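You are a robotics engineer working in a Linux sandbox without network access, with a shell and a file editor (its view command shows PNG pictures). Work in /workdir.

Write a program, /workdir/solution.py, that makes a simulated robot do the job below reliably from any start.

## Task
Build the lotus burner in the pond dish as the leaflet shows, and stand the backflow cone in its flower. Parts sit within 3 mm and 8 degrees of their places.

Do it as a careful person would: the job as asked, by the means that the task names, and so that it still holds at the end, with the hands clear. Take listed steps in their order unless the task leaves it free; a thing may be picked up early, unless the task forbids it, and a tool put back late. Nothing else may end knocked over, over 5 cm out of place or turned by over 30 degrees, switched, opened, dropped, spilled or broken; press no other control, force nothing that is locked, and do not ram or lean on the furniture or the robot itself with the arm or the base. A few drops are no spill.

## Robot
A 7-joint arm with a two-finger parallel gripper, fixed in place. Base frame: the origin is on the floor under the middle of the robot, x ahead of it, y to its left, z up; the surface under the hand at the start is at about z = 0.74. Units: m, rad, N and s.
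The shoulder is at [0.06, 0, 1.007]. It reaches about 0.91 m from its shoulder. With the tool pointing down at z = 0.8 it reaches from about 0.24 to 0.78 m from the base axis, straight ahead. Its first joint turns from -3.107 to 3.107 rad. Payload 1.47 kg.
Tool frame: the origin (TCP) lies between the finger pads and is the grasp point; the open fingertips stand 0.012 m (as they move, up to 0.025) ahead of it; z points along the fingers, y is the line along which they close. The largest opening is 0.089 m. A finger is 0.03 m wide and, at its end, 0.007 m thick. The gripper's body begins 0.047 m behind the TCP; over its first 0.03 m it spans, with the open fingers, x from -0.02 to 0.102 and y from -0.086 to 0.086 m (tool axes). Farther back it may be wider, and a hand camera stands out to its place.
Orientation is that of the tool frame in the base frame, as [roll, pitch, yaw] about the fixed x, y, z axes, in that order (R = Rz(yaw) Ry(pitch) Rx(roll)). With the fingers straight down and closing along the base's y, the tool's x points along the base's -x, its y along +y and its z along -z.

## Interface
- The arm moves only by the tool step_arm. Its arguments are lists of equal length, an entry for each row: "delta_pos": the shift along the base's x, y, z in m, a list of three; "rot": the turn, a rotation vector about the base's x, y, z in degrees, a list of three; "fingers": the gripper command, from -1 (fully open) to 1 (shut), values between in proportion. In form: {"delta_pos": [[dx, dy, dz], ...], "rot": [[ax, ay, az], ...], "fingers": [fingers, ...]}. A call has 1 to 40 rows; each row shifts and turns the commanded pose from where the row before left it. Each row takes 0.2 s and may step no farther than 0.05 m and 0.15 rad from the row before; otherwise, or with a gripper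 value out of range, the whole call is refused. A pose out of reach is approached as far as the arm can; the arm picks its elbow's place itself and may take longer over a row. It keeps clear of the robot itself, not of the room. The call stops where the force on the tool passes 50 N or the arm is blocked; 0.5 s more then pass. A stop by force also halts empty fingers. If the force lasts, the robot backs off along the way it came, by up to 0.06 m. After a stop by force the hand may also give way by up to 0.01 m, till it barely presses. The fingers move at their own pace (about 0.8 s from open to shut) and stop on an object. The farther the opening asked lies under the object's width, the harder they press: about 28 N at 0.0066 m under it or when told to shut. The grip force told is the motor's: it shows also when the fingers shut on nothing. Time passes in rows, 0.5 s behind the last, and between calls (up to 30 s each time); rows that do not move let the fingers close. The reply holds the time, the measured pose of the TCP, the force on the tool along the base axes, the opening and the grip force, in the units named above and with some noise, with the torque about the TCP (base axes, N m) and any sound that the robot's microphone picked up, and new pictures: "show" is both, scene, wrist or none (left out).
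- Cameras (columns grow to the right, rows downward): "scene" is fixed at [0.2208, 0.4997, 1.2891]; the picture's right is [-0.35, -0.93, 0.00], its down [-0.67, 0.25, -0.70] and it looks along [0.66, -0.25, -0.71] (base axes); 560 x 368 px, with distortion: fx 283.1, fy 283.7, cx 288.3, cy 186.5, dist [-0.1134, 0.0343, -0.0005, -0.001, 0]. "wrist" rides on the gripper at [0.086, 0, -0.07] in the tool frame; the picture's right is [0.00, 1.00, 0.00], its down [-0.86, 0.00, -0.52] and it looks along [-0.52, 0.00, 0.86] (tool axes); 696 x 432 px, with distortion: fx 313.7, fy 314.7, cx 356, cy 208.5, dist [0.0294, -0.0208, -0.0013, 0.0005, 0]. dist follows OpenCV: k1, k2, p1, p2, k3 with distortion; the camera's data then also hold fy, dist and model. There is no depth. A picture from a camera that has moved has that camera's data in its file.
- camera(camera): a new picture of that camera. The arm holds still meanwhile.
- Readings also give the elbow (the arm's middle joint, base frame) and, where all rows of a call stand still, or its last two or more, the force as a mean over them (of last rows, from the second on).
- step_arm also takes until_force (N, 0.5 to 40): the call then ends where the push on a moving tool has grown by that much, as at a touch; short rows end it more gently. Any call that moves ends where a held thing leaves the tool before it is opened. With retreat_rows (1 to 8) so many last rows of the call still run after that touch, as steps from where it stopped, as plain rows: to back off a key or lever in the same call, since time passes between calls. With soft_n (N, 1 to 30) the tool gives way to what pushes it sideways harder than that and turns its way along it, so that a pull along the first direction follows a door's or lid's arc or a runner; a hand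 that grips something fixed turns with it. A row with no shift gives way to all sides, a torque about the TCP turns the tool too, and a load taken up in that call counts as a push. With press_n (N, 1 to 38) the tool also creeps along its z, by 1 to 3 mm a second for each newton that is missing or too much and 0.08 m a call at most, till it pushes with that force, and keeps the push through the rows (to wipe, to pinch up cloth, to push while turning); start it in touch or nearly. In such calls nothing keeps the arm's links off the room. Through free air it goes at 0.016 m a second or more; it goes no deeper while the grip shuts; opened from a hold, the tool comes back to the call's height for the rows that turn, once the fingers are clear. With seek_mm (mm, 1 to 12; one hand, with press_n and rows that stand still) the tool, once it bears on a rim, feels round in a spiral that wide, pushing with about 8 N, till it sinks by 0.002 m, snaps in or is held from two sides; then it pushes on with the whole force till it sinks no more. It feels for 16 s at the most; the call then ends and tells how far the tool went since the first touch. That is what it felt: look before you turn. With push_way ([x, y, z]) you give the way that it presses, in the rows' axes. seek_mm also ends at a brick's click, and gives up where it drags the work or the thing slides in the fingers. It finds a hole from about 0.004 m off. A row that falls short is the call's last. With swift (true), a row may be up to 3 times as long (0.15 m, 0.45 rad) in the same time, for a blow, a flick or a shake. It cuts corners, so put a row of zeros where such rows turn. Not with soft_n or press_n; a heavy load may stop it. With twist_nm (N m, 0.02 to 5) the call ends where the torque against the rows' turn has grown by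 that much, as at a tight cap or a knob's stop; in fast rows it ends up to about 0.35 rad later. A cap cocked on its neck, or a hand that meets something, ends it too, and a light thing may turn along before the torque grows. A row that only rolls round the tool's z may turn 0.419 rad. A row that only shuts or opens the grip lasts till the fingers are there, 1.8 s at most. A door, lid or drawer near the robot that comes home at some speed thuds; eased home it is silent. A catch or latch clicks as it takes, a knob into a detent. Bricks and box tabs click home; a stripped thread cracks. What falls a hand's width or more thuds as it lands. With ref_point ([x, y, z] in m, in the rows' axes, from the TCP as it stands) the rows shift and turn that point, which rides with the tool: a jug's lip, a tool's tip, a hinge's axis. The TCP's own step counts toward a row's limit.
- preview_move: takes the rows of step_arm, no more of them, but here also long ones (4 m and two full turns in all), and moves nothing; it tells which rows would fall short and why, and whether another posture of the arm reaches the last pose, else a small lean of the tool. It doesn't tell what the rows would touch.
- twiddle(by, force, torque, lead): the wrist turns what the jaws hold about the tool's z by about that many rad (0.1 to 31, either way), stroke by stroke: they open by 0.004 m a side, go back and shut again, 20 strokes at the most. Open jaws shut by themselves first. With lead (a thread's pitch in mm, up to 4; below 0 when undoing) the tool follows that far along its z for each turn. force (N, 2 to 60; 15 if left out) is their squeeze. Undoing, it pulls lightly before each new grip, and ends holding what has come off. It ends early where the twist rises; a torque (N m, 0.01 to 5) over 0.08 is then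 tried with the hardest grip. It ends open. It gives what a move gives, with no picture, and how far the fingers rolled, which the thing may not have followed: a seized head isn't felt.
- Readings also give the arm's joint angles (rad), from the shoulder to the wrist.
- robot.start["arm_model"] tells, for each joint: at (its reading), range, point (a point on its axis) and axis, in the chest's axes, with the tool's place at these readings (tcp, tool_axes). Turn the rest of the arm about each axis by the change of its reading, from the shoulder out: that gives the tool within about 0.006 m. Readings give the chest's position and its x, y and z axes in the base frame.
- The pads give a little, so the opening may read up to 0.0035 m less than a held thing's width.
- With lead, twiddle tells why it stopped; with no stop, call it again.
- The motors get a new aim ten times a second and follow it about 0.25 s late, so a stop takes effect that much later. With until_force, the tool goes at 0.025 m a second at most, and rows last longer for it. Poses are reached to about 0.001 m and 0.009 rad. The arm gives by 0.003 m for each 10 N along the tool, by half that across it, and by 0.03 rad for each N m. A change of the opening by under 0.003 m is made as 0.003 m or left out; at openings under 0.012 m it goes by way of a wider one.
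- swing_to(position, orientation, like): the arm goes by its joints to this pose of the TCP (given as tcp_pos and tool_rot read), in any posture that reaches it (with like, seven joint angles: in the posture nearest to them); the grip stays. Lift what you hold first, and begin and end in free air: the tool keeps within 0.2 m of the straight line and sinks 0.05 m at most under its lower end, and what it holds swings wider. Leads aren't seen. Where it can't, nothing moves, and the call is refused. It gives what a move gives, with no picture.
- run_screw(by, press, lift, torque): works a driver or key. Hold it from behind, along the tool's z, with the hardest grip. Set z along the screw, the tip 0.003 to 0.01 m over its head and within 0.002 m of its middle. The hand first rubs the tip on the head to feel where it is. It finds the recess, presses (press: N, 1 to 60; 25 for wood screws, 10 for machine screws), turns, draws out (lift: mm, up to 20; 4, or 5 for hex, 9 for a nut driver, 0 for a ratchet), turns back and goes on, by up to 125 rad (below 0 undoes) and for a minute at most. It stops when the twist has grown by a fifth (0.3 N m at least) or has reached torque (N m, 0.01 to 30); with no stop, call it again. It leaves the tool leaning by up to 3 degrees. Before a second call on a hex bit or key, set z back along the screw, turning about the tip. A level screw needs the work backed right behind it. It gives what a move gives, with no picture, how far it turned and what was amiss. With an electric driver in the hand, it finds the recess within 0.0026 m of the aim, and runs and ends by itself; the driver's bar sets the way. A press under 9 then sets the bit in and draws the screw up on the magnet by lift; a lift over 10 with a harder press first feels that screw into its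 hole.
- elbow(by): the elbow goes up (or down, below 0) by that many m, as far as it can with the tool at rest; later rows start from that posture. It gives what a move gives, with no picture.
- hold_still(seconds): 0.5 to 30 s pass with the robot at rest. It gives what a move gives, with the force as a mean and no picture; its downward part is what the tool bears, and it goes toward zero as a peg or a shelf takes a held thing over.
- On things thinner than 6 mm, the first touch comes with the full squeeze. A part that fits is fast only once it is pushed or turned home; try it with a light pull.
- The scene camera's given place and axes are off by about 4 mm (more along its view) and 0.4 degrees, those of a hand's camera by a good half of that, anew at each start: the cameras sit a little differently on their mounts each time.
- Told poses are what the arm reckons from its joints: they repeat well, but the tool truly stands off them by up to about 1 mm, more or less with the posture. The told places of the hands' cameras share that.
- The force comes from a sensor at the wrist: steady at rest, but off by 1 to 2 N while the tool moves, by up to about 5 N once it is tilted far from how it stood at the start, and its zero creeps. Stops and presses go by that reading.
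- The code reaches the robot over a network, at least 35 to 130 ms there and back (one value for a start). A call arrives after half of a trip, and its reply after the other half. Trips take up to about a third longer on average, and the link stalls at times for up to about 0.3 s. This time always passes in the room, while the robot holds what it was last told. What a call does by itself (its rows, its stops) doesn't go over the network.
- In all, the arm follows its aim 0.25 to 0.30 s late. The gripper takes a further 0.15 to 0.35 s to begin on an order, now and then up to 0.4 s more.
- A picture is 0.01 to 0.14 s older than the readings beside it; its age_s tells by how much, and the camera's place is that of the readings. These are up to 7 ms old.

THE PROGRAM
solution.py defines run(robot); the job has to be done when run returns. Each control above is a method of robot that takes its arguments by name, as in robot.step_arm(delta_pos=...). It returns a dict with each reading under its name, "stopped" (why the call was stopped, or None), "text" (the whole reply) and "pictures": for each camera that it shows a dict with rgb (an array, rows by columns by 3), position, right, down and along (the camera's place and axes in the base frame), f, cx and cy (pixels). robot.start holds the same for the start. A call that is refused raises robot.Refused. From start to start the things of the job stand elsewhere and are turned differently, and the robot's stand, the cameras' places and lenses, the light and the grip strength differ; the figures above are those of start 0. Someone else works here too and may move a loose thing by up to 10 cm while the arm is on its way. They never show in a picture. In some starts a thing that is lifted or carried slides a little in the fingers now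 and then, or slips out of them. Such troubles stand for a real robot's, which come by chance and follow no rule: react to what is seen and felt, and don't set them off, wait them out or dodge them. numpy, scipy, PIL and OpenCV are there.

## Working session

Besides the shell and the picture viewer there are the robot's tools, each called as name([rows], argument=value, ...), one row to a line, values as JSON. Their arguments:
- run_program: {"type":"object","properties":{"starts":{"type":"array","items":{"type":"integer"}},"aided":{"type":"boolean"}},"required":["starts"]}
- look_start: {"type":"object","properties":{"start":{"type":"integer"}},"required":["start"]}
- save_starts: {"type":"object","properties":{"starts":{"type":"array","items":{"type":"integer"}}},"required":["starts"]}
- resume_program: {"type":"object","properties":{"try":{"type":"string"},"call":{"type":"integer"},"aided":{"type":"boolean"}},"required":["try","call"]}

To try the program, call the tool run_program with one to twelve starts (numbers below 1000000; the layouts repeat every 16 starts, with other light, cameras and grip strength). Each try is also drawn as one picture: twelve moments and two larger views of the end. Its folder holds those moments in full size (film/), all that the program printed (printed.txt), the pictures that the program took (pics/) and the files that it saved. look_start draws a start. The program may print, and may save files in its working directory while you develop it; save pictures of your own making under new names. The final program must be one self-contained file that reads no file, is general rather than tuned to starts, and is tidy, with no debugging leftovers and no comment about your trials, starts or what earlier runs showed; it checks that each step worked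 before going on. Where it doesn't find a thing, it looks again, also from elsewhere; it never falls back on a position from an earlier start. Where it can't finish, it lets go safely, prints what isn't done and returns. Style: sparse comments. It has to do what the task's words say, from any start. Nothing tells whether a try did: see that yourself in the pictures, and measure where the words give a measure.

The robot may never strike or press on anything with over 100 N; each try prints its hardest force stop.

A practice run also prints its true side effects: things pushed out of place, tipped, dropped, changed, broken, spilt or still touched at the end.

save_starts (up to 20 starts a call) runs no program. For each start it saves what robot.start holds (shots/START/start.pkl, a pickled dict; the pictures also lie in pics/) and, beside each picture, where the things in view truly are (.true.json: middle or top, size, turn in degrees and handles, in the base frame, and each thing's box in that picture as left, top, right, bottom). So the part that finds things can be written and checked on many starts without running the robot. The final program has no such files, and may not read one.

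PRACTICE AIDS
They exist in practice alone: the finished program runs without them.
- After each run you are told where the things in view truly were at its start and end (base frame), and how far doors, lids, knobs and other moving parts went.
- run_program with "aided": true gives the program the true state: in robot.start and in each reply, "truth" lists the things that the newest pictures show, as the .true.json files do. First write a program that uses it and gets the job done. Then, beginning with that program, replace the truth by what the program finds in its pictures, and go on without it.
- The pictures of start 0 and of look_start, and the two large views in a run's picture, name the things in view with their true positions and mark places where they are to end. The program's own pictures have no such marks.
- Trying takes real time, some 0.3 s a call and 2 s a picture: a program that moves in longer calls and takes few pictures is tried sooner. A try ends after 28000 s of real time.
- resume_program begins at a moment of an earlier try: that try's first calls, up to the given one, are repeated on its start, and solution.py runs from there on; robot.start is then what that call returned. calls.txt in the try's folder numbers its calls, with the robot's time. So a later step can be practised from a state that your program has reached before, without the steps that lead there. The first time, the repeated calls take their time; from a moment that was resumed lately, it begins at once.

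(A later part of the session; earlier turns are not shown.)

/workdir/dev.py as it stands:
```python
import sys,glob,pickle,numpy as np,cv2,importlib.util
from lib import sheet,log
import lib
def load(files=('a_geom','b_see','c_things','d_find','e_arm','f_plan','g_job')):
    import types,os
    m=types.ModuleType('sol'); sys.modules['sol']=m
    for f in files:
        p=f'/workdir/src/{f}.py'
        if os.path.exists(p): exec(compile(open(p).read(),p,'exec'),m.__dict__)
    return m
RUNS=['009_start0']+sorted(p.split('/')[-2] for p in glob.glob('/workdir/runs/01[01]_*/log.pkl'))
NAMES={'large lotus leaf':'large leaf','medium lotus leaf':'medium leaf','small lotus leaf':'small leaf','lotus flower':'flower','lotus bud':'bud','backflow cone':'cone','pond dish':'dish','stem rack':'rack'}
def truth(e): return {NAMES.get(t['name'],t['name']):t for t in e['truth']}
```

```bash
cd /workdir && cat src/e_arm.py src/f_plan.py
```

```text
# The arm

class Trouble(Exception):
    """A step has not worked."""


class Kinematics:
    def __init__(self, start):
        model, chest = start["arm_model"], Pose(np.array(start["chest position"]), np.array(start["chest axes"]).T)
        self.zero, self.limits = np.array(model["at"]), np.array(model["range"])
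        self.points, self.axes = chest.place(model["point"]), unit(np.array(model["axis"]) @ chest.rot.T)
        self.tool = chest @ Pose(np.array(model["tcp"]), Rotation.from_matrix(np.array(model["tool_axes"]).T).as_matrix())

    def forward(self, q):
        rot, shift = np.tile(np.eye(3), (len(q), 1, 1)), np.zeros((len(q), 3))
        points, axes = [], []
        for i in range(7):
            points.append(rot @ self.points[i] + shift)
            axes.append(rot @ self.axes[i])
            rot = rot @ turn(np.outer(q[:, i] - self.zero[i], self.axes[i]))
            shift = points[-1] - rot @ self.points[i]
        return rot @ self.tool.pos + shift, rot @ self.tool.rot, np.stack(points, 1), np.stack(axes, 1)

    def solve(self, tools):
        """The joint angles, with the elbow up, for these poses of the tool, and which of them are within reach."""
        pos, rot = np.array([tool.pos for tool in tools]), np.array([tool.rot for tool in tools])
        q = np.tile([0, 0.4, 0, 1.6, 0, 1.0, 0], (len(pos), 1))
        q[:, 0] = azimuth(pos)
        q[:, 6] = np.clip(wrap(q[:, 0] - np.arctan2(rot[:, 0, 1], -rot[:, 1, 1])), -2.9, 2.9)
        free = [0, 1, 3, 4, 5, 6]
        for _ in range(25):
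            at, facing, points, axes = self.forward(q)
            error = np.c_[pos - at, 0.3 * turn_between(facing, rot)]
            jacobian = np.concatenate([np.cross(axes, at[:, None] - points), 0.3 * axes], 2)[:, free]
            step = np.linalg.solve(jacobian @ jacobian.transpose(0, 2, 1) + 1e-4 * np.eye(6), jacobian @ error[..., None])[..., 0]
            q[:, free] += step * np.minimum(1, 0.4 / (np.abs(step).max(1, keepdims=True) + 1e-9))
            q = np.clip(q, *self.limits.T)
        reached = (norm(error) < MM) & (np.abs(q[:, [4, 6]]).max(1) < 2.8) & (q[:, 3] > 0.6) & (q[:, 3] < 3.0) & (q[:, 5] > -1.55)
        return q, reached

    def strain(self, *stages):
        """For moves through these stages, each a list of poses: 0 if easy, more near the arm's limits, else infinite."""
        q, reached = (array.reshape(len(stages), -1, *array.shape[1:]) for array in self.solve(sum(stages, [])))
        excess = [2 * (np.abs(q[..., 6]) - 2), 6 * (0.45 - np.abs(q[..., 5])), 3 * (1 - q[..., 3]), 5 * (q[..., 3] - 2.7)]
        smooth = np.abs(np.diff(q, axis=0)).max((0, 2), initial=0) < 0.9
        return np.where(reached.all(0) & smooth, np.maximum(excess, 0).sum(0).max(0), np.inf)

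    def sweep(self, start, end):
        """The poses of the tool on the way from one set of joint angles to another."""
        pos, rot = self.forward(np.linspace(start, end, 4 + int(np.abs(end - start) @ [40, 40, 20, 25, 15, 15, 6])))[:2]
        return list(map(Pose, pos, rot))


class Arm:
    def __init__(self, robot):
        self.robot, self.kinematics = robot, Kinematics(robot.start)
        self.fingers = -1.0
        self.read(robot.start)
        self.aim = self.tool.pos

    def read(self, reply):
        self.tool = Pose(np.array(reply["tcp_pos"]), Rotation.from_euler("xyz", reply["tool_rot"]).as_matrix())
        self.joints, self.opening, self.reply = np.array(reply["joint angles"]), reply["opening"], reply

    def step(self, shift, twist=np.zeros(3), pace=15 * MM, **options):
        """A straight move in equal rows, and one row at rest. Tells whether it ran to its end."""
        count = int(min(38, np.ceil(max(norm(shift) / pace, norm(twist) / 0.08))))
        shares = np.r_[np.full(count, 1 / max(count, 1)), 0]
        self.read(self.robot.step_arm(delta_pos=np.outer(shares, shift).tolist(), rot=np.outer(shares, np.degrees(twist)).tolist(),
                                      fingers=[self.fingers] * len(shares), **options))
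        self.aim = self.aim + shift
        arrived = not self.reply["stopped"] and norm(self.aim - self.tool.pos) < 7 * MM
        if not arrived:
            self.aim = self.tool.pos
        return arrived

    def move(self, goal, **options):
        arrived = self.step(goal.pos - self.aim, turn_between(self.tool.rot, goal.rot), **options)
        if arrived and norm(goal.pos - self.tool.pos) > MM:
            arrived = self.step(0.8 * (goal.pos - self.tool.pos), **options)
        return arrived

    def swing(self, joints, goal, leg=1.1):
        """Goes by the joints, in legs so short that the way is the one that was checked."""
        stops = np.linspace(self.joints, joints, 2 + int(np.abs(joints - self.joints).max() / leg))[1:]
        poses = list(map(Pose, *self.kinematics.forward(stops)[:2]))[:-1] + [goal]
        for like, pose in zip(stops, poses):
            try:
                self.read(self.robot.swing_to(position=pose.pos.tolist(), like=like.tolist(),
                                              orientation=Rotation.from_matrix(pose.rot).as_euler("xyz").tolist()))
            except self.robot.Refused:
                return leg > 0.5 and self.swing(joints, goal, leg / 2)
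            arrived = not self.reply["stopped"] and norm(pose.pos - self.tool.pos) < 7 * MM
            self.aim = pose.pos if arrived else self.tool.pos
            if not arrived:
                return False
        return True

    def open_to(self, width):
        self.fingers = float(np.clip(1 - 2 * width / FULL_OPEN, -1, 1))
        self.step(np.zeros(3))

    def picture(self):
        self.step(np.zeros(3), show="wrist")
        return self.reply["pictures"]["wrist"]


# Planning

LEANS = np.radians([0, 8, -8, 16, -16, 24, -24, 32, -32, 40, 48, 56])
YAWS = np.radians(np.arange(-165, 166, 15))
CAMERA = np.array([0.086, 0.0, -0.07])
SIGHT = 0.33


@dataclass
class Load:
    """A part and its pose in the tool frame."""
    name: str
    grip: Pose


@dataclass
class Stand:
    """Where the tool holds a part at its place, and how far it comes straight down to that."""
    cost: float
    tool: Pose = None
    lift: float = 0.0

    @property
    def top(self):
        return self.tool.shifted(UP * self.lift)


def load_points(load):
    part = PARTS[load.name]
    return load.grip.place(np.vstack([ring(r, z, 6) for r, z in part.profile]))


def lowest_point(tool, opening, load=None):
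    boxes = hand_boxes(opening)
    up = tool.rot[2] * [1, -np.sign(tool.rot[2, 1]), 1]
    lowest = tool.pos[2] + (boxes * up[:, None]).min(2).sum(1).min()
    return min(lowest, tool.place(load_points(load))[:, 2].min()) if load else lowest


def clearance(tools, opening, balls, load=None):
    """The least gap between the hand, with its load, and the balls or the table, over these poses of the tool."""
    boxes = hand_boxes(opening)
    middles, halves = boxes.mean(2), np.diff(boxes)[..., 0] / 2
    gap = 0.05
    for tool in tools:
        gap = min(gap, lowest_point(tool, opening, load) - TABLE)
        local = (balls[:, :3] - tool.pos) @ tool.rot
        if load:
            part, own = PARTS[load.name], load.grip.inverse().place(local)
            over = np.c_[norm(own[:, :2]) - part.radius, np.abs(own[:, 2] - part.height / 2) - part.height / 2]
            gap = (norm(np.maximum(over, 0)) - balls[:, 3]).min(initial=gap)
        local[:, 1] = np.abs(local[:, 1])
        near = (np.abs(local - [0.025, 0, -0.14]) < [0.14, 0.14, 0.21]).all(1)
        over = np.abs(local[near, None] - middles) - halves
        apart = norm(np.maximum(over, 0)) + np.minimum(over.max(2), 0)
        gap = (apart - balls[near, 3:]).min(initial=gap)
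    return gap


def crowding(gap):
    return np.inf if gap < 0.5 * MM else 2 * max(0, 1 - gap / 0.015) + 8 * max(0, 1 - gap / 0.006)


class Planner:
    def __init__(self, kinematics, poses):
        self.kinematics, self.poses = kinematics, poses

    def balls(self, without=()):
        sets = [np.c_[pose.place(THINGS[name].balls[:, :3]), THINGS[name].balls[:, 3]]
                for name, pose in self.poses.items() if name not in without]
        return np.vstack(sets + [np.zeros((0, 4))])

    def stand(self, load, place, opening, limit=np.inf, without=()):
        """The best way round for the hand to hold a part at a place."""
        balls, low = self.balls([load.name, *without]), self.balls([load.name, "leaflet", *without])
        ceiling = (low[:, 2] + low[:, 3])[norm(low[:, :2] - place.pos[:2]) < 0.1].max(initial=TABLE)
        lift = max(0.065, ceiling + 0.02 - place.pos[2])
        first = place @ load.grip.inverse()
        outward = azimuth(place.pos) - np.arctan2(first.rot[0, 1], -first.rot[1, 1])
        tools = [first.turned(turn(UP * (outward + yaw)), place.pos) for yaw in YAWS]
        costs = 0.3 * np.abs(YAWS) + self.kinematics.strain(tools, [tool.shifted(UP * (lift + 0.01)) for tool in tools])
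        best = Stand(limit)
        for k in np.argsort(costs):
            if costs[k] >= best.cost:
                break
            line = [tools[k].shifted(UP * z) for z in np.arange(0, lift + 0.01, 0.01)]
            cost = costs[k] + crowding(clearance(line[:1], opening, balls))
            if cost < best.cost:
                cost += crowding(min(0.05, clearance(line[2:], opening + 0.006, balls))) + self.blindness(line[2], place, load.name)
                if cost < best.cost:
                    best = Stand(cost, tools[k], lift)
        return best if best.tool else Stand(np.inf)

    def blindness(self, tool, place, name):
        """The cost of other parts standing in the camera's way."""
        balls = self.balls([name, STEPS[name], "dish", "rack", "leaflet"])
        camera, spot = tool.place(CAMERA), place.at(PIN)
        along = np.clip((balls[:, :3] - spot) @ (camera - spot) / norm(camera - spot) ** 2, 0, 1)
        gap = (norm(spot + np.outer(along, camera - spot) - balls[:, :3]) - balls[:, 3]).min(initial=1)
        return 1.5 * np.clip(1 - gap / 0.012, 0, 1)

    def grips(self, name):
        """The ways to hold an upright part, with their costs: a camera that looks along it tells little."""
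        part = PARTS[name]
        for lean, (k, (across, back)) in product(LEANS, enumerate(part.pad_spots)):
            rot = hand_frame(0.0, lean)
            tool = Pose(UP * part.grip_height - rot @ [across, 0, fingertip(part.grip_width) - back], rot)
            yield 0.25 * k + 1.5 * abs(lean) + 8 * max(0, lean - 0.3), Load(name, tool.inverse())

    def transfer(self, name, source, target):
        """A grip that serves both for taking a part and for setting it: its cost, the load and the stand for taking it."""
        width, best = PARTS[name].grip_width, (np.inf, None, None)
        for cost, load in sorted(self.grips(name), key=lambda grip: grip[0]):
            if cost >= best[0]:
                break
            take = self.stand(load, source, width + 0.014, best[0] - cost)
            if take.tool:
                cost += take.cost + self.stand(load, target, width + 0.005, best[0] - cost - take.cost).cost
                if cost < best[0]:
                    best = cost, load, take
        return best

    def room_for(self, name, target, racked):
        """A stem to move to a free hole of the rack, and that hole's place, if this makes another much easier to take."""
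        source = self.poses[name]
        best = self.transfer(name, source, target)[0] - 2, None, None
        free = [seat for seat in rack_seats(self.poses["rack"]) if all(norm(seat.pos - self.poses[k].pos) > 0.02 for k in racked)]
        for other, seat in product(racked, free):
            if best[0] > 4 and other != name and norm(self.poses[other].pos - source.pos) < 0.06 < norm(seat.pos - source.pos):
                after = Planner(self.kinematics, {**self.poses, other: seat})
                cost = after.transfer(name, source, target)[0] + 0.3 * self.transfer(other, self.poses[other], seat)[0]
                if cost < best[0]:
                    best = cost, other, seat
        return best[1:]

    def side_views(self, rack):
        """Poses of the tool from which the camera sees the rack aslant from its long sides, the best first."""
        aim, balls, options = rack.pos + UP * 0.06, self.balls(), []
        for heading, slant, facing in product(np.radians(np.arange(-180, 180, 20)), (0.6, 0.8), (1, -1)):
            sight = turn(UP * heading) @ [np.sin(slant), 0, -np.cos(slant)]
            rot = hand_frame(heading + np.pi * (facing < 0), SIGHT + facing * slant)
            tool = Pose(aim - 0.3 * sight - rot @ CAMERA, rot)
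            across = abs(sight @ rack.rot[:, 1]) / np.sin(slant)
            if across > 0.6 and lowest_point(tool, FULL_OPEN) > 0.93 and clearance([tool], FULL_OPEN, balls) > 0.04:
                options.append((2 * (1 - across) + 0.8 - slant, tool))
        costs = np.array([cost for cost, _ in options]) + self.kinematics.strain([tool for _, tool in options])
        return [options[k][1] for k in np.argsort(costs) if costs[k] < np.inf]

    def routes(self, tool, joints, goal, opening, load):
        """Clear ways to a pose by the arm's joints, as lists of joint angles with their poses: the plainest first."""
        balls = self.balls([load.name] if load else [])
        least = min(0.02, 0.7 * clearance([tool, goal], opening, balls, load))
        hubs = [[self.hub(end, rise, reach) for end in (tool, goal)] for rise in (0.04, 0.1, 0.17) for reach in (0.7, 0.55, 0.45)]
        for vias in [[]] + [vias for pair in hubs for vias in (pair[:1], pair[1:], pair)]:
            stops = vias + [goal]
            q, reached = self.kinematics.solve(stops)
            sweeps = (self.kinematics.sweep(start, end) for start, end in zip([joints, *q], q))
            if reached.all() and all(clearance(sweep, opening, balls, load) >= least for sweep in sweeps):
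                yield list(zip(q, stops))

    @staticmethod
    def hub(tool, rise, reach):
        return tool.shifted(UP * rise + np.r_[tool.pos[:2], 0] * (min(1, reach / norm(tool.pos[:2])) - 1))
```

```bash
cd /workdir && cat src/g_job.py; cat devhooks.py rep.py pv.py
```

```text
# The job

LOOKOUTS = [(0.52, 0.38, 0.3, 0.65), (0.55, 0.05, 0.0, 0.65), (0.52, -0.25, -0.3, 0.65), (0.45, -0.2, -0.5, 0.15),
            (0.5, 0.1, 0.1, 0.1), (0.42, 0.42, 0.8, 0.45), (0.6, 0.25, 0.3, 0.95), (0.6, -0.15, -0.2, 0.95)]
FLAT_FINDERS = {"leaflet": find_leaflet, "dish": find_dish, "rack": find_rack}
SUPPORT = {"leaflet": 0.35, "dish": 0.42, "rack": 0.18, "flower": 0.3, "cone": 0.42}
RETRY_SHIFTS = np.r_[np.zeros((2, 3)), ring(1.8, 0, 5), ring(3.4, 0, 7)] * MM


def trusted(name, found):
    return found is not None and found.good(SUPPORT.get(name, 0.35), 10 if name in PARTS else 35)


class Builder:
    def __init__(self, robot):
        self.arm = Arm(robot)
        self.poses, self.built, self.racked = {}, [], []
        self.planner = Planner(self.arm.kinematics, self.poses)
        self.load = self.origin = self.mount = None

    # Moving

    def travel(self, goal):
        for attempt in range(4):
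            routes = self.planner.routes(self.arm.tool, self.arm.joints, goal, self.arm.opening, self.load)
            route = next(islice(routes, attempt, None), None)
            arrived = route and all(self.arm.swing(*stop) for stop in route)
            self.check_hold()
            if arrived:
                return
        raise Trouble("the arm finds no clear way")

    def creep(self, goal, force=6):
        """A short straight move, to a pose or by a shift, that ends at a touch."""
        arrived = (self.arm.move if isinstance(goal, Pose) else self.arm.step)(goal, pace=5 * MM, until_force=force)
        self.check_hold()
        return arrived

    def rise(self, height):
        self.arm.step(UP * max(0, height - self.arm.aim[2]))
        self.check_hold()

    def check_hold(self):
        if self.load and self.arm.opening < 0.6 * PARTS[self.load.name].grip_width:
            name, self.load = self.load.name, None
            raise Trouble(f"the {name} is not in the fingers")

    # Looking

    def look(self):
        view = View(self.arm.picture(), self.mount)
        self.check_hold()
        view.cover("hand", finger_pieces(self.arm.opening), self.arm.tool)
        if self.load:
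            view.cover(self.load.name, PARTS[self.load.name].pieces, self.arm.tool @ self.load.grip)
        for name, pose in self.poses.items():
            view.cover(name, THINGS[name].pieces, pose)
        return view

    def note(self, name, pose, views=()):
        """Keeps a thing's new pose; what stands in it goes along."""
        if name in self.poses:
            motion = pose @ self.poses[name].inverse()
            for rider in {"dish": self.built, "rack": self.racked}.get(name, ()):
                self.poses[rider] = motion @ self.poses[rider]
        self.poses[name] = pose
        for view, other in product(views, self.poses):
            view.cover(other, THINGS[other].pieces, self.poses[other])

    def find(self, name, views):
        found = FLAT_FINDERS[name](views) if name in FLAT_FINDERS else find_standing(views, name)
        if trusted(name, found):
            self.note(name, found.pose, views)
        return trusted(name, found)

    def search(self, names):
        """Looks over the table from one place after another, and returns those of the things that it hasn't found."""
        views, pictures = [], []
        for x, y, yaw, lean in LOOKOUTS:
            self.travel(Pose(np.array([x, y, 1.12 if self.load else 1.06]), hand_frame(yaw, lean)))
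            views.append(self.look())
            pictures.append(self.arm.reply["pictures"]["wrist"])
            if len(views) < 3:
                continue
            if self.mount is None:
                self.mount = calibrate(pictures, self.arm.tool)
                for view in views * bool(self.mount):
                    view.camera = view.camera @ self.mount
            names = [name for name in names if not self.find(name, views)]
            if not names:
                break
        return names

    def find_again(self, name, view):
        if not self.find(name, [view]) and self.search([name]):
            raise Trouble(f"the {name} is nowhere to be seen")

    def sort_stems(self):
        """Looks at the rack from the side, to tell the stems by their lengths."""
        names = [name for name in STEMS if name not in self.built]
        views = []
        for tool in self.planner.side_views(self.poses["rack"])[:2]:
            self.travel(tool)
            views.append(self.look())
            self.refit("rack", views[-1])
        self.racked = []
        for name, found in find_stems(views, self.poses["rack"], names).items():
            self.poses.pop(name, None)
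            if found.good(0.2, 8):
                self.racked.append(name)
                self.note(name, found.pose)

    def refit(self, name, view):
        """Measures a thing afresh where it is thought to be. True if it is there, None if the picture can't tell."""
        pose = self.poses[name]
        if name in self.built:
            socket = self.poses["dish"].place(SOCKETS[STEPS[stack_of(name)[0]]] + UP * SOCKET_TOP)
            found = fit_built([view], name, pose, socket)
        elif name in self.racked:
            found = fit_planted([view], name, min(rack_seats(self.poses["rack"]), key=lambda seat: norm(seat.pos - pose.pos)))
        elif name in PARTS:
            found = fit_standing([view], name, pose)
        else:
            found = fit_flat([view], name, pose, 2 * MM, 0.02, 300)
        if trusted(name, found):
            self.note(name, found.pose, [view])
            return True
        return None if found.seen < (10 if name in PARTS else 35) or name in self.racked else False

    def review(self, name, view):
        """Brings a thing and its loose neighbours up to date. Tells whether any of them has been moved."""
        before = dict(self.poses)
        needed = "rack" if name in self.racked else name
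        loose = [other for other in before if other not in (*self.built, *self.racked, "leaflet", needed)]
        for other in loose:
            if norm(before[other].pos - before[name].pos) < 0.16 and self.refit(other, view) is False:
                self.find(other, [view])
        if self.refit(needed, view) is False:
            self.find_again(needed, view)
            return True
        if name in self.racked:
            self.refit(name, view)
        return max(norm(self.poses[other].pos - pose.pos) for other, pose in before.items()) > 7 * MM

    # Handling

    def take(self, name, target):
        part = PARTS[name]
        for _ in range(5):
            source = self.poses[name]
            _, load, stand = self.planner.transfer(name, source, target)
            if load is None:
                raise Trouble(f"there is no way to take the {name} to its place")
            self.arm.open_to(part.grip_width + 0.014)
            self.travel(stand.top)
            if self.review(name, self.look()):
                continue
            if self.reach(name, stand.tool.shifted(self.poses[name].pos - source.pos)):
                break
            self.rise(stand.top.pos[2])
        else:
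            raise Trouble(f"the fingers do not get round the {name}")
        self.grasp(name)
        self.creep(UP * 0.018, 10)
        self.rise(stand.top.pos[2])

    def reach(self, name, goal):
        """Brings the open fingers round a part, and makes sure that it is still there."""
        aimed = self.poses[name]
        if not self.creep(goal):
            return False
        view = self.look()
        if name in self.racked and self.refit("rack", view) is False or self.refit(name, view) is False:
            return False
        off = (self.poses[name].pos - aimed.pos) * [1, 1, 0]
        return norm(off) < 0.7 * MM or self.creep(off)

    def grasp(self, name):
        part = PARTS[name]
        self.arm.open_to(0)
        if abs(self.arm.opening - part.grip_width) > 4.5 * MM:
            self.arm.open_to(part.grip_width + 0.008)
            self.creep(UP * 0.06)
            raise Trouble(f"the fingers have not closed on the {name}")
        self.origin = self.poses.pop(name)
        grip = self.arm.tool.inverse() @ self.origin
        point = grip.at(part.grip_height)
        grip = grip.turned(swing_between(grip.axis, unit(grip.axis * [1, 0, 1])), point)
        self.load = Load(name, grip.shifted(point * [0, -1, 0]))
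        for names in (self.racked, self.built):
            if name in names:
                names.remove(name)

    def refit_load(self, view, floor=0.0):
        found = fit_held(view, self.load.name, self.arm.tool, self.load.grip, floor)
        if found.good(0.22, 10):
            self.load.grip = self.arm.tool.inverse() @ found.pose
            view.cover(self.load.name, PARTS[self.load.name].pieces, found.pose)
        return found.good(0.22, 10)

    def seat(self, host):
        """Where the foot of the load has to go, upright, to enter a host as it stands now."""
        if isinstance(host, Pose):
            return host
        if host in PARTS:
            mouth = seat_on(host, self.poses[host]).at(PARTS[self.load.name].sinks)
            return standing(mouth, z=place_of(self.load.name, self.poses["dish"]).pos[2])
        return seat_on(host, self.poses["dish"])

    def tool_for(self, place):
        """The pose of the tool, turned as little as may be, that has the load upright at a place."""
        part = self.arm.tool @ self.load.grip
        return Pose(place.pos, swing_between(part.axis, UP) @ part.rot) @ self.load.grip.inverse()

    def aim(self, host):
        """Measures the load and its host in one picture. Tells whether both are still much as they were."""
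        view, before = self.look(), self.seat(host)
        self.refit_load(view)
        if not isinstance(host, Pose):
            if self.review("dish", view):
                return False
            if host in PARTS:
                self.refit(host, view)
        return norm(self.seat(host).pos - before.pos) < 0.012 and (self.arm.tool @ self.load.grip).tilt < 0.06

    def set_on(self, host):
        """Carries the load to a socket, a part or a place, and lowers it home."""
        part = PARTS[self.load.name]
        for _ in range(4):
            stand = self.planner.stand(self.load, self.seat(host), part.grip_width + 0.005)
            if stand.tool is None:
                raise Trouble(f"the {self.load.name} can't be set down as it is held")
            aside = unit(stand.tool.rot[:, 0] * [1, 1, 0]) * (-0.025 if part.lobes else 0)
            self.travel(stand.top.shifted(aside))
            if self.aim(host) and self.creep(self.tool_for(self.seat(host)).shifted(UP * stand.lift)) and self.insert(host):
                return stand.top.pos[2]
            self.rise(stand.top.pos[2])
        raise Trouble(f"the {self.load.name} does not go into its place")

    def insert(self, host):
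        part = PARTS[self.load.name]
        above = UP * (part.sinks + 6 * MM)
        if not self.creep(self.tool_for(self.seat(host)).shifted(above)):
            return False
        for shift in RETRY_SHIFTS:
            if not self.aim(host):
                return False
            home = self.tool_for(self.seat(host)).shifted(shift)
            self.creep(home.shifted(above))
            self.arm.step(-above - UP * 3 * MM, pace=2 * MM, until_force=part.push)
            self.check_hold()
            if self.arm.tool.pos[2] < home.pos[2] + 2.8 * MM and self.sits_on(host):
                return True
            self.creep(UP * (home.pos + above - self.arm.aim)[2], 10)
        return False

    def sits_on(self, host):
        """Whether the load has gone home, rather than tipped or slid in the fingers."""
        seat = self.seat(host)
        if self.load.name == "cone":
            return True
        seen = self.refit_load(self.look(), 0.0 if PARTS[self.load.name].lobes else seat.pos[2] + PIN)
        pose = self.arm.tool @ self.load.grip
        return seen and pose.tilt < 0.13 and norm((pose.at(PIN) - seat.at(PIN)) * [0.7, 0.7, 1]) < 4 * MM

    def let_go(self, place, height):
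        """Opens the fingers with the load at rest at a place, and draws them up and away."""
        name, pose = self.load.name, self.arm.tool @ self.load.grip
        off = (place.pos - pose.pos) * [1, 1, 0]
        if norm(off) > 2.2 * MM and STEPS[name] in PARTS:
            self.creep(off, 3)
        self.arm.open_to(self.arm.opening + 0.006)
        self.load = None
        self.note(name, Pose(place.pos, swing_between(pose.axis, UP) @ pose.rot))
        self.creep(UP * 0.022, 5)
        self.rise(height)

    # The steps

    def make_room(self, name, target):
        other, seat = self.planner.room_for(name, target, self.racked)
        if other:
            self.take(other, seat)
            self.let_go(seat, self.set_on(seat))
            self.racked.append(other)

    def add(self, name):
        if name not in self.poses:
            self.locate(name)
        target = place_of(name, self.poses["dish"])
        if name in self.racked:
            self.make_room(name, target)
        self.take(name, target)
        height = self.set_on(STEPS[name])
        self.let_go(place_of(name, self.poses["dish"]), height)
        self.built.append(name)
        if self.refit(name, self.look()) is False:
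            self.built.remove(name)
            del self.poses[name]
            raise Trouble(f"the {name} has not stayed in its place")

    def locate(self, name):
        if name in STEMS:
            self.sort_stems()
        else:
            self.search([name])
        if name not in self.poses:
            raise Trouble(f"the {name} is nowhere to be seen")

    def put_back(self):
        """Sets the load down where it came from."""
        name, origin = self.load.name, standing(self.origin.pos, z=self.origin.pos[2])
        self.let_go(origin, self.set_on(origin))
        self.racked += [name] * (name in STEMS)

    def build(self):
        self.rise(1.08)
        pos = np.array([0.45, np.clip(self.arm.tool.pos[1], -0.2, 0.2), 1.08])
        self.travel(Pose(pos, hand_frame(azimuth(pos), 0.0)))
        missing = self.search([name for name in THINGS if name not in STEMS])
        if "dish" in missing or "rack" in missing:
            raise Trouble("the dish or the rack is nowhere to be seen")
        for name in STEPS:
            for tries_left in range(3, -1, -1):
                try:
                    self.add(name)
                    break
                except Trouble as trouble:
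                    print(f"Trouble: {trouble}.")
                    if self.load:
                        self.put_back()
                    if not tries_left:
                        raise


def run(robot):
    builder = Builder(robot)
    try:
        builder.build()
        print("The lotus burner is built and the cone stands in its flower.")
    except Trouble as trouble:
        print(f"Not done: {', '.join(name for name in STEPS if name not in builder.built)}; {trouble}.")


# ---- DEV HOOKS
import pickle as _pk, time as _tm, traceback as _tb
_NAMES={'large lotus leaf':'large leaf','medium lotus leaf':'medium leaf','small lotus leaf':'small leaf','lotus flower':'flower','lotus bud':'bud','backflow cone':'cone','pond dish':'dish','stem rack':'rack'}
class _D: E=[]; T={}; t=0; b=None; log=[]; F=None; depth=0; n=0; pic=0
def _w(*a): print(f"{_D.n:4d} {_D.t:6.1f}",' '*_D.depth,*a,file=_D.F,flush=True)
def _mm(v): return '['+' '.join(f'{x*1000:.1f}' for x in v)+']'
def _err(name,pose):
    t=_D.T.get(name)
    if t is None or name=='leaflet': return ''
    h=PARTS[name].height if name in PARTS else t['size'][2]
    e=pose.at(h/2)-t['centre']; o=np.median(_D.E[-15:],0) if len(_D.E)>3 else 0
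    if norm(e)<.006: _D.E.append(e)
    e=e-o
    return f"err{_mm(e)} tilt {np.degrees(pose.tilt):.1f}/{t['tilt']}"+(' BAD' if norm(e)>.0025 else '')
_read=Arm.read
def read(self,reply):
    _read(self,reply); _D.t=reply['time_s']; _D.n+=1
    if reply.get('pictures',{}).get('wrist') and _D.n>1:
        _D.T={_NAMES.get(t['name'],t['name']):t for t in reply.get('truth',[])}
        p=dict(reply['pictures']['wrist']); p['png']=cv2.imencode('.png',p.pop('rgb')[:,:,::-1])[1]; b=_D.b
        _D.log.append(dict(tag=f'{len(_D.log)}',pic=p,truth=reply.get('truth',[]),pos=self.tool.pos,rot=self.tool.rot,opening=self.opening,held=b.load and b.load.name,grip=b.load and (b.load.grip.pos,b.load.grip.rot),poses={k:(v.pos,v.rot) for k,v in b.poses.items()},built=list(b.built),racked=list(b.racked),mount=b.mount and (b.mount.pos,b.mount.rot),t=_D.t)); _w('PIC',len(_D.log)-1)
    extra=[l for l in reply.get('text','').split('\n') if l and not l.startswith(('time_s','tcp_pos','tool_rot','wrist_','opening','finger_f','joint','elbow','chest','mean force','truth','picture'))]
    if extra and _D.n>1: _w('text',[e[:(220 if _D.t<80 else 50)] for e in extra],_mm(self.tool.pos),'open',self.opening,'F',reply['wrist_force'])
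Arm.read=read
def _trace(cls,name,fmt=None):
    f=getattr(cls,name)
    def g(self,*a,**k):
        _w(name,*[x if isinstance(x,(str,int,list)) else _mm(x.pos) if isinstance(x,Pose) else '' for x in a]); _D.depth+=1; t=_tm.process_time()
        try: r=f(self,*a,**k)
        except Exception as e: _w('EXC',repr(e)); raise
        finally: _D.depth-=1
        if fmt: _w(' ->',fmt(self,r,*a))
        return r
    setattr(cls,name,g)
for _n in('search','sort_stems','take','set_on','let_go','add','put_back','locate','find_again'): _trace(Builder,_n)
_trace(Builder,'insert',lambda s,r,*a:(r,_mm((s.arm.tool@s.load.grip).pos-s.seat(a[0]).pos)))
_trace(Builder,'grasp',lambda s,r,*a:(s.arm.opening,f'lean {np.degrees(np.arctan2(*(s.load.grip.axis*[1,1,-1])[[0,2]])):.0f}'))
_sw=Arm.swing
def swing(self,q,goal,leg=1.1):
    r=_sw(self,q,goal,leg); _w('swing',_mm(goal.pos),r,leg,'dq',np.round(np.abs(self.joints-q).max(),2),*(['q',np.round(self.joints,2),np.round(q,2)] if not r or np.abs(self.joints-q).max()>.4 else [])); return r
Arm.swing=swing
def _fits(fn,pos):
    f=globals()[fn]
    def g(*a,**k):
        r=f(*a,**k)
        if _tb.extract_stack(limit=2)[0].name in('refit','find','refit_load'):
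            n=a[pos] if pos else fn[5:]; _w(fn,n,*([f'sup {r.support:.2f} seen {r.seen:.0f}',_err(n,r.pose)] if r else ['None']))
        return r
    globals()[fn]=g; return g
for _n in('fit_built','fit_planted','fit_standing','fit_flat','find_standing','fit_held'): _fits(_n,1)
for _n in FLAT_FINDERS: FLAT_FINDERS[_n]=_fits('find_'+_n,0)
_fs=find_stems
def find_stems(*a):
    r=_fs(*a)
    for n,f in r.items(): _w('find_stems',n,f'sup {f.support:.2f} seen {f.seen:.0f}',_err(n,f.pose))
    return r
_bi=Builder.__init__
def _init(self,robot): _D.b=self; _bi(self,robot)
Builder.__init__=_init
_run=run
def run(robot):
    _D.F=open('trace.txt','w')
    try: _run(robot)
    finally: _pk.dump(_D.log,open('log.pkl','wb')); _w('END cpu',round(_tm.process_time()))
_trace(Builder,'sits_on',lambda s,r,*a:r)
"""rep.py NNN : one line per run of that batch + notable trace lines"""
import sys,glob,re,pickle,numpy as np
from dev import *
S=load(); from sol import *
for d in sorted(sum([glob.glob(f'runs/{b}_start*') for b in sys.argv[1].split(',')],[]),key=lambda d:int(d.split('start')[1])):
    T=open(d+'/trace.txt').read().split('\n'); cur=''; notes=[]; ins=0
    for l in T:
        w=l.split()
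        if len(w)<3: continue
        if w[2]=='add': cur=' '.join(w[3:]); ins=0
        if w[2]=='sits_on' or 'stopped in row' in l: pass
        if re.search(r'BAD|EXC|False|find_again|put_back|locate|out of reach|refus',l) and not (cur in('','short stem') and ('find_' in l or 'locate' in l)): notes.append(f'   {cur[:8]}: '+re.sub(r' +',' ',l)[:130])
    print(d[5:],'pics',sum('PIC' in l for l in T),T[-2][:40],open(d+'/printed.txt').read().strip().split('\n')[-1][:60],'notes',len(notes))
    for n in notes[:int(sys.argv[2]) if len(sys.argv)>2 else 8]: print(n)
"""pv.py run i [i..] : pictures with the beliefs (after the picture) drawn in; crop=cx,cy,half"""
from e_find import *
def state(e):
    P={k:Pose(*v) for k,v in e['poses'].items()}; tool=Pose(e['pos'],e['rot']); m=e['mount'] and Pose(*e['mount'])
    return P,tool,m,(Pose(*e['grip']) if e['held'] else None)
def fullview(e):
    P,tool,m,g=state(e); v=view(e,m)
    if g: v.cover(e['held'],PARTS[e['held']].pieces,tool@g)
    for n,p in P.items(): v.cover(n,THINGS[n].pieces,p)
    return v
def overlay(e,items,crop=None,size=600):
    v=fullview(e); im=e['pic']['rgb']
    cx,cy,h=crop or (348,216,348); k=size/(2*h); H=size if crop else int(432*k)
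    o=np.array([size/2-k*cx,H/2-k*cy]); im=cv2.warpAffine(im,np.array([[k,0,o[0]],[0,k,o[1]]]),(size,H),flags=cv2.INTER_CUBIC); im=np.clip((im/255.)**0.8*1.15*255,0,255).astype(np.uint8)
    for n,p,c in items:
        for l in outlines(v,THINGS[n].pieces,p,v.free_range([n,'hand']),0):
            for q in v.project(p.place(l.points)): cv2.circle(im,tuple((q*k+o).round().astype(int)),1,c,-1)
    return im
if __name__=='__main__':
    L=log(sys.argv[1]); a=sys.argv[2:]; crop=None; raw='raw' in a
    for x in a:
        if x.startswith('crop='): crop=tuple(map(float,x[5:].split(',')))
    I=[int(x) for x in a if x.lstrip('-').isdigit()]; ims=[]
    for i in I:
        P,tool,m,g=state(L[i]); it=[(n,p,(0,0,255)) for n,p in P.items()]+([(L[i]['held'],tool@g,(255,0,0))] if g else [])
        ims.append(overlay(L[i],[] if raw else it,crop,600 if len(I)<=4 else 450))
    sheet(ims,2 if len(I) in(2,4) else 3,'tmp/a.png',1,[str(i) for i in I])
```

```bash
cd /workdir && export OMP_NUM_THREADS=1 OPENBLAS_NUM_THREADS=1; ls runs | tail -30 | tr '\n' ' '; python3 rep.py 015 40
```

```text
010_start5 011_start10 011_start12 011_start13 011_start15 011_start17 011_start20 011_start3 011_start30 011_start6 011_start7 011_start8 011_start9 012_start0 012_start10 012_start11 012_start13 012_start3 012_start4 013_start0 013_start11 013_start3 013_start4 014_start4 015_start1 015_start10 015_start11 015_start13 015_start3 015_start4 015_start1 pics 76  283  505.1  END cpu 31 The lotus burner is built and the cone stands in its flower. notes 9
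   short st:  14 28.0 fit_flat rack sup 0.42 seen 96 err[2.5 -0.4 -0.3] tilt 0.0/0 BAD
   short st:  29 57.1 fit_held short stem sup 0.31 seen 124 err[-2.8 -1.7 -1.3] tilt 1.7/3 BAD
   short st:  32 61.9 fit_held short stem sup 0.43 seen 124 err[-2.9 -1.5 -0.8] tilt 0.3/1 BAD
   short st:  35 67.2 fit_held short stem sup 0.33 seen 97 err[-2.2 -1.9 -0.8] tilt 0.3/2 BAD
   large le:  42 77.0 fit_standing flower sup 0.44 seen 89 err[-2.6 0.5 0.3] tilt 0.0/0 BAD
   bud:  236 429.7 fit_held bud sup 0.46 seen 124 err[2.6 4.8 0.2] tilt 10.2/0 BAD
   bud:  236 429.7 -> False
   bud:  242 438.7 -> False
   bud:  252 452.8 -> False
015_start3 pics 94  352  593.3  END cpu 33 The lotus burner is built and the cone stands in its flower. notes 30
   medium s:  101 181.8 fit_held medium stem sup 0.32 seen 186 err[1.7 -4.3 2.2] tilt 2.0/1 BAD
   medium s:  105 188.5 fit_held medium stem sup 0.30 seen 186 err[0.3 -3.8 1.8] tilt 1.6/6 BAD
   medium s:  110 196.3 fit_held medium stem sup 0.30 seen 190 err[1.7 -6.0 3.1] tilt 1.4/5 BAD
   medium s:  114 201.4 fit_held medium stem sup 0.33 seen 191 err[1.6 -5.5 2.5] tilt 1.1/7 BAD
   medium s:  118 206.2 fit_held medium stem sup 0.28 seen 189 err[2.1 -6.2 2.7] tilt 0.5/6 BAD
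   medium s:  122 210.9 fit_held medium stem sup 0.29 seen 189 err[1.8 -5.9 3.3] tilt 0.1/5 BAD
   medium s:  126 215.5 fit_held medium stem sup 0.28 seen 189 err[1.6 -5.2 2.9] tilt 0.4/5 BAD
   medium s:  131 222.6 fit_held medium stem sup 0.27 seen 191 err[1.7 -6.4 3.0] tilt 0.7/6 BAD
   medium s:  131 222.6 fit_flat dish sup 0.69 seen 302 err[-0.6 4.8 -1.8] tilt 0.0/0 BAD
   medium s:  135 227.4 fit_held medium stem sup 0.29 seen 191 err[1.2 -6.2 2.8] tilt 0.8/6 BAD
   medium s:  135 227.4 fit_flat dish sup 0.69 seen 307 err[-0.7 4.6 -1.8] tilt 0.0/0 BAD
   medium s:  139 232.1 fit_held medium stem sup 0.29 seen 191 err[2.5 -5.8 3.0] tilt 0.4/5 BAD
   medium s:  139 232.1 fit_flat dish sup 0.69 seen 320 err[-1.3 6.2 -2.5] tilt 0.0/0 BAD
   medium s:  143 236.7 fit_held medium stem sup 0.28 seen 191 err[1.6 -6.8 2.9] tilt 0.1/5 BAD
   medium s:  143 236.7 fit_flat dish sup 0.70 seen 318 err[-1.7 6.0 -2.5] tilt 0.0/0 BAD
   medium s:  147 241.6 fit_held medium stem sup 0.26 seen 191 err[2.2 -5.6 2.3] tilt 0.1/5 BAD
   medium s:  147 241.6 fit_flat dish sup 0.68 seen 320 err[-1.3 5.9 -2.3] tilt 0.0/0 BAD
   medium s:  151 246.2 fit_held medium stem sup 0.29 seen 191 err[1.6 -6.7 2.3] tilt 0.5/6 BAD
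   medium s:  151 246.2 fit_flat dish sup 0.69 seen 314 err[-1.6 5.4 -2.3] tilt 0.0/0 BAD
   medium s:  155 252.4 fit_held medium stem sup 0.28 seen 171 err[2.0 -6.3 2.9] tilt 0.7/4 BAD
   medium s:  159 258.2 fit_built medium stem sup 0.63 seen 115 err[-0.8 5.5 -2.0] tilt 0.1/0 BAD
   bud:  286 483.8 fit_held bud sup 0.51 seen 125 err[0.2 -2.6 0.7] tilt 9.6/1 BAD
   bud:  286 483.8 -> False
   bud:  291 491.5 fit_held bud sup 0.50 seen 123 err[0.2 -3.4 1.2] tilt 12.7/1 BAD
   bud:  291 491.5 -> False
   bud:  293 494.1 fit_held bud sup 0.46 seen 138 err[0.2 -2.3 1.4] tilt 12.5/1 BAD
   bud:  293 494.1 -> (False, '[1.3 -10.6 22.1]')
   bud:  294 497.4 EXC Trouble("the bud can't be set down as it is held")
   bud:  294 497.4 EXC Trouble("the bud can't be set down as it is held")
   bud:  294 497.4 put_back
015_start4 pics 73  262  480.0  END cpu 36 The lotus burner is built and the cone stands in its flower. notes 1
   bud:  224 409.3 fit_standing bud sup 0.68 seen 90 err[-2.3 1.2 0.3] tilt 0.0/0 BAD
015_start10 pics 65  241  427.8  END cpu 22 The lotus burner is built and the cone stands in its flower. notes 0
015_start11 pics 66  189  316.1  END cpu 25 Not done: medium leaf, long stem, small leaf, extra long ste notes 49
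   medium l:  105 180.2 fit_standing medium leaf sup 0.03 seen 106 err[27.7 41.6 -0.3] tilt 0.0/56 BAD
   medium l:  109 184.4 fit_standing medium leaf sup 0.02 seen 89 err[28.8 42.9 -0.3] tilt 0.0/57 BAD
   medium l:  109 184.4 find_again medium leaf 
   medium l:  109 184.4 find_standing medium leaf sup 0.30 seen 91 err[9.1 9.4 -0.4] tilt 0.0/57 BAD
   medium l:  115 196.4 find_standing medium leaf sup 0.32 seen 78 err[7.3 10.2 -0.6] tilt 0.0/57 BAD
   medium l:  117 199.0 find_standing medium leaf sup 0.28 seen 110 err[7.6 10.3 -0.6] tilt 0.0/57 BAD
   medium l:  119 203.1 find_standing medium leaf sup 0.32 seen 138 err[7.4 11.1 -0.7] tilt 0.0/57 BAD
   medium l:  121 207.2 find_standing medium leaf sup 0.32 seen 138 err[7.4 11.1 -0.7] tilt 0.0/57 BAD
   medium l:  123 210.3 find_standing medium leaf sup 0.31 seen 155 err[7.4 11.1 -0.7] tilt 0.0/57 BAD
   medium l:  126 215.7 find_standing medium leaf sup 0.30 seen 197 err[7.5 11.0 -0.7] tilt 0.0/57 BAD
   medium l:  126 215.7 EXC Trouble('the medium leaf is nowhere to be seen')
   medium l:  126 215.7 EXC Trouble('the medium leaf is nowhere to be seen')
   medium l:  126 215.7 EXC Trouble('the medium leaf is nowhere to be seen')
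   medium l:  130 220.7 fit_standing medium leaf sup 0.02 seen 89 err[28.7 42.4 -0.5] tilt 0.0/57 BAD
   medium l:  130 220.7 find_again medium leaf 
   medium l:  130 220.7 find_standing medium leaf sup 0.31 seen 92 err[9.8 9.6 -0.6] tilt 0.0/57 BAD
   medium l:  136 231.2 find_standing medium leaf sup 0.32 seen 78 err[7.4 10.5 -0.8] tilt 0.0/57 BAD
   medium l:  138 233.8 find_standing medium leaf sup 0.28 seen 111 err[7.6 10.3 -0.8] tilt 0.0/57 BAD
   medium l:  140 236.4 find_standing medium leaf sup 0.33 seen 138 err[7.3 11.1 -0.9] tilt 0.0/57 BAD
   medium l:  142 239.0 find_standing medium leaf sup 0.33 seen 138 err[7.3 11.1 -0.9] tilt 0.0/57 BAD
   medium l:  144 242.1 find_standing medium leaf sup 0.31 seen 155 err[7.3 11.1 -0.9] tilt 0.0/57 BAD
   medium l:  147 246.9 find_standing medium leaf sup 0.30 seen 196 err[7.6 10.9 -0.9] tilt 0.0/57 BAD
   medium l:  147 246.9 EXC Trouble('the medium leaf is nowhere to be seen')
   medium l:  147 246.9 EXC Trouble('the medium leaf is nowhere to be seen')
   medium l:  147 246.9 EXC Trouble('the medium leaf is nowhere to be seen')
   medium l:  151 252.1 fit_standing medium leaf sup 0.02 seen 88 err[28.6 42.3 -0.5] tilt 0.0/57 BAD
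   medium l:  151 252.1 find_again medium leaf 
   medium l:  151 252.1 find_standing medium leaf sup 0.31 seen 91 err[9.4 9.4 -0.6] tilt 0.0/57 BAD
   medium l:  157 264.2 find_standing medium leaf sup 0.33 seen 79 err[7.7 10.1 -0.8] tilt 0.0/57 BAD
   medium l:  159 266.7 find_standing medium leaf sup 0.28 seen 111 err[7.7 10.1 -0.8] tilt 0.0/57 BAD
   medium l:  161 269.3 find_standing medium leaf sup 0.33 seen 137 err[7.7 10.9 -0.8] tilt 0.0/57 BAD
   medium l:  163 273.4 find_standing medium leaf sup 0.33 seen 137 err[7.7 10.9 -0.8] tilt 0.0/57 BAD
   medium l:  165 276.5 find_standing medium leaf sup 0.32 seen 156 err[7.6 11.0 -0.9] tilt 0.0/57 BAD
   medium l:  168 281.4 find_standing medium leaf sup 0.30 seen 196 err[7.9 11.0 -0.8] tilt 0.0/57 BAD
   medium l:  168 281.4 EXC Trouble('the medium leaf is nowhere to be seen')
   medium l:  168 281.4 EXC Trouble('the medium leaf is nowhere to be seen')
   medium l:  168 281.4 EXC Trouble('the medium leaf is nowhere to be seen')
   medium l:  172 286.4 fit_standing medium leaf sup 0.02 seen 89 err[29.4 43.0 -0.5] tilt 0.0/57 BAD
   medium l:  172 286.4 find_again medium leaf 
   medium l:  172 286.4 find_standing medium leaf sup 0.31 seen 91 err[9.6 9.6 -0.6] tilt 0.0/57 BAD
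015_start13 pics 69  251  456.6  END cpu 29 The lotus burner is built and the cone stands in its flower. notes 1
   bud:  226 414.4 fit_held bud sup 0.54 seen 118 err[2.4 -1.3 -0.8] tilt 2.6/0 BAD
```

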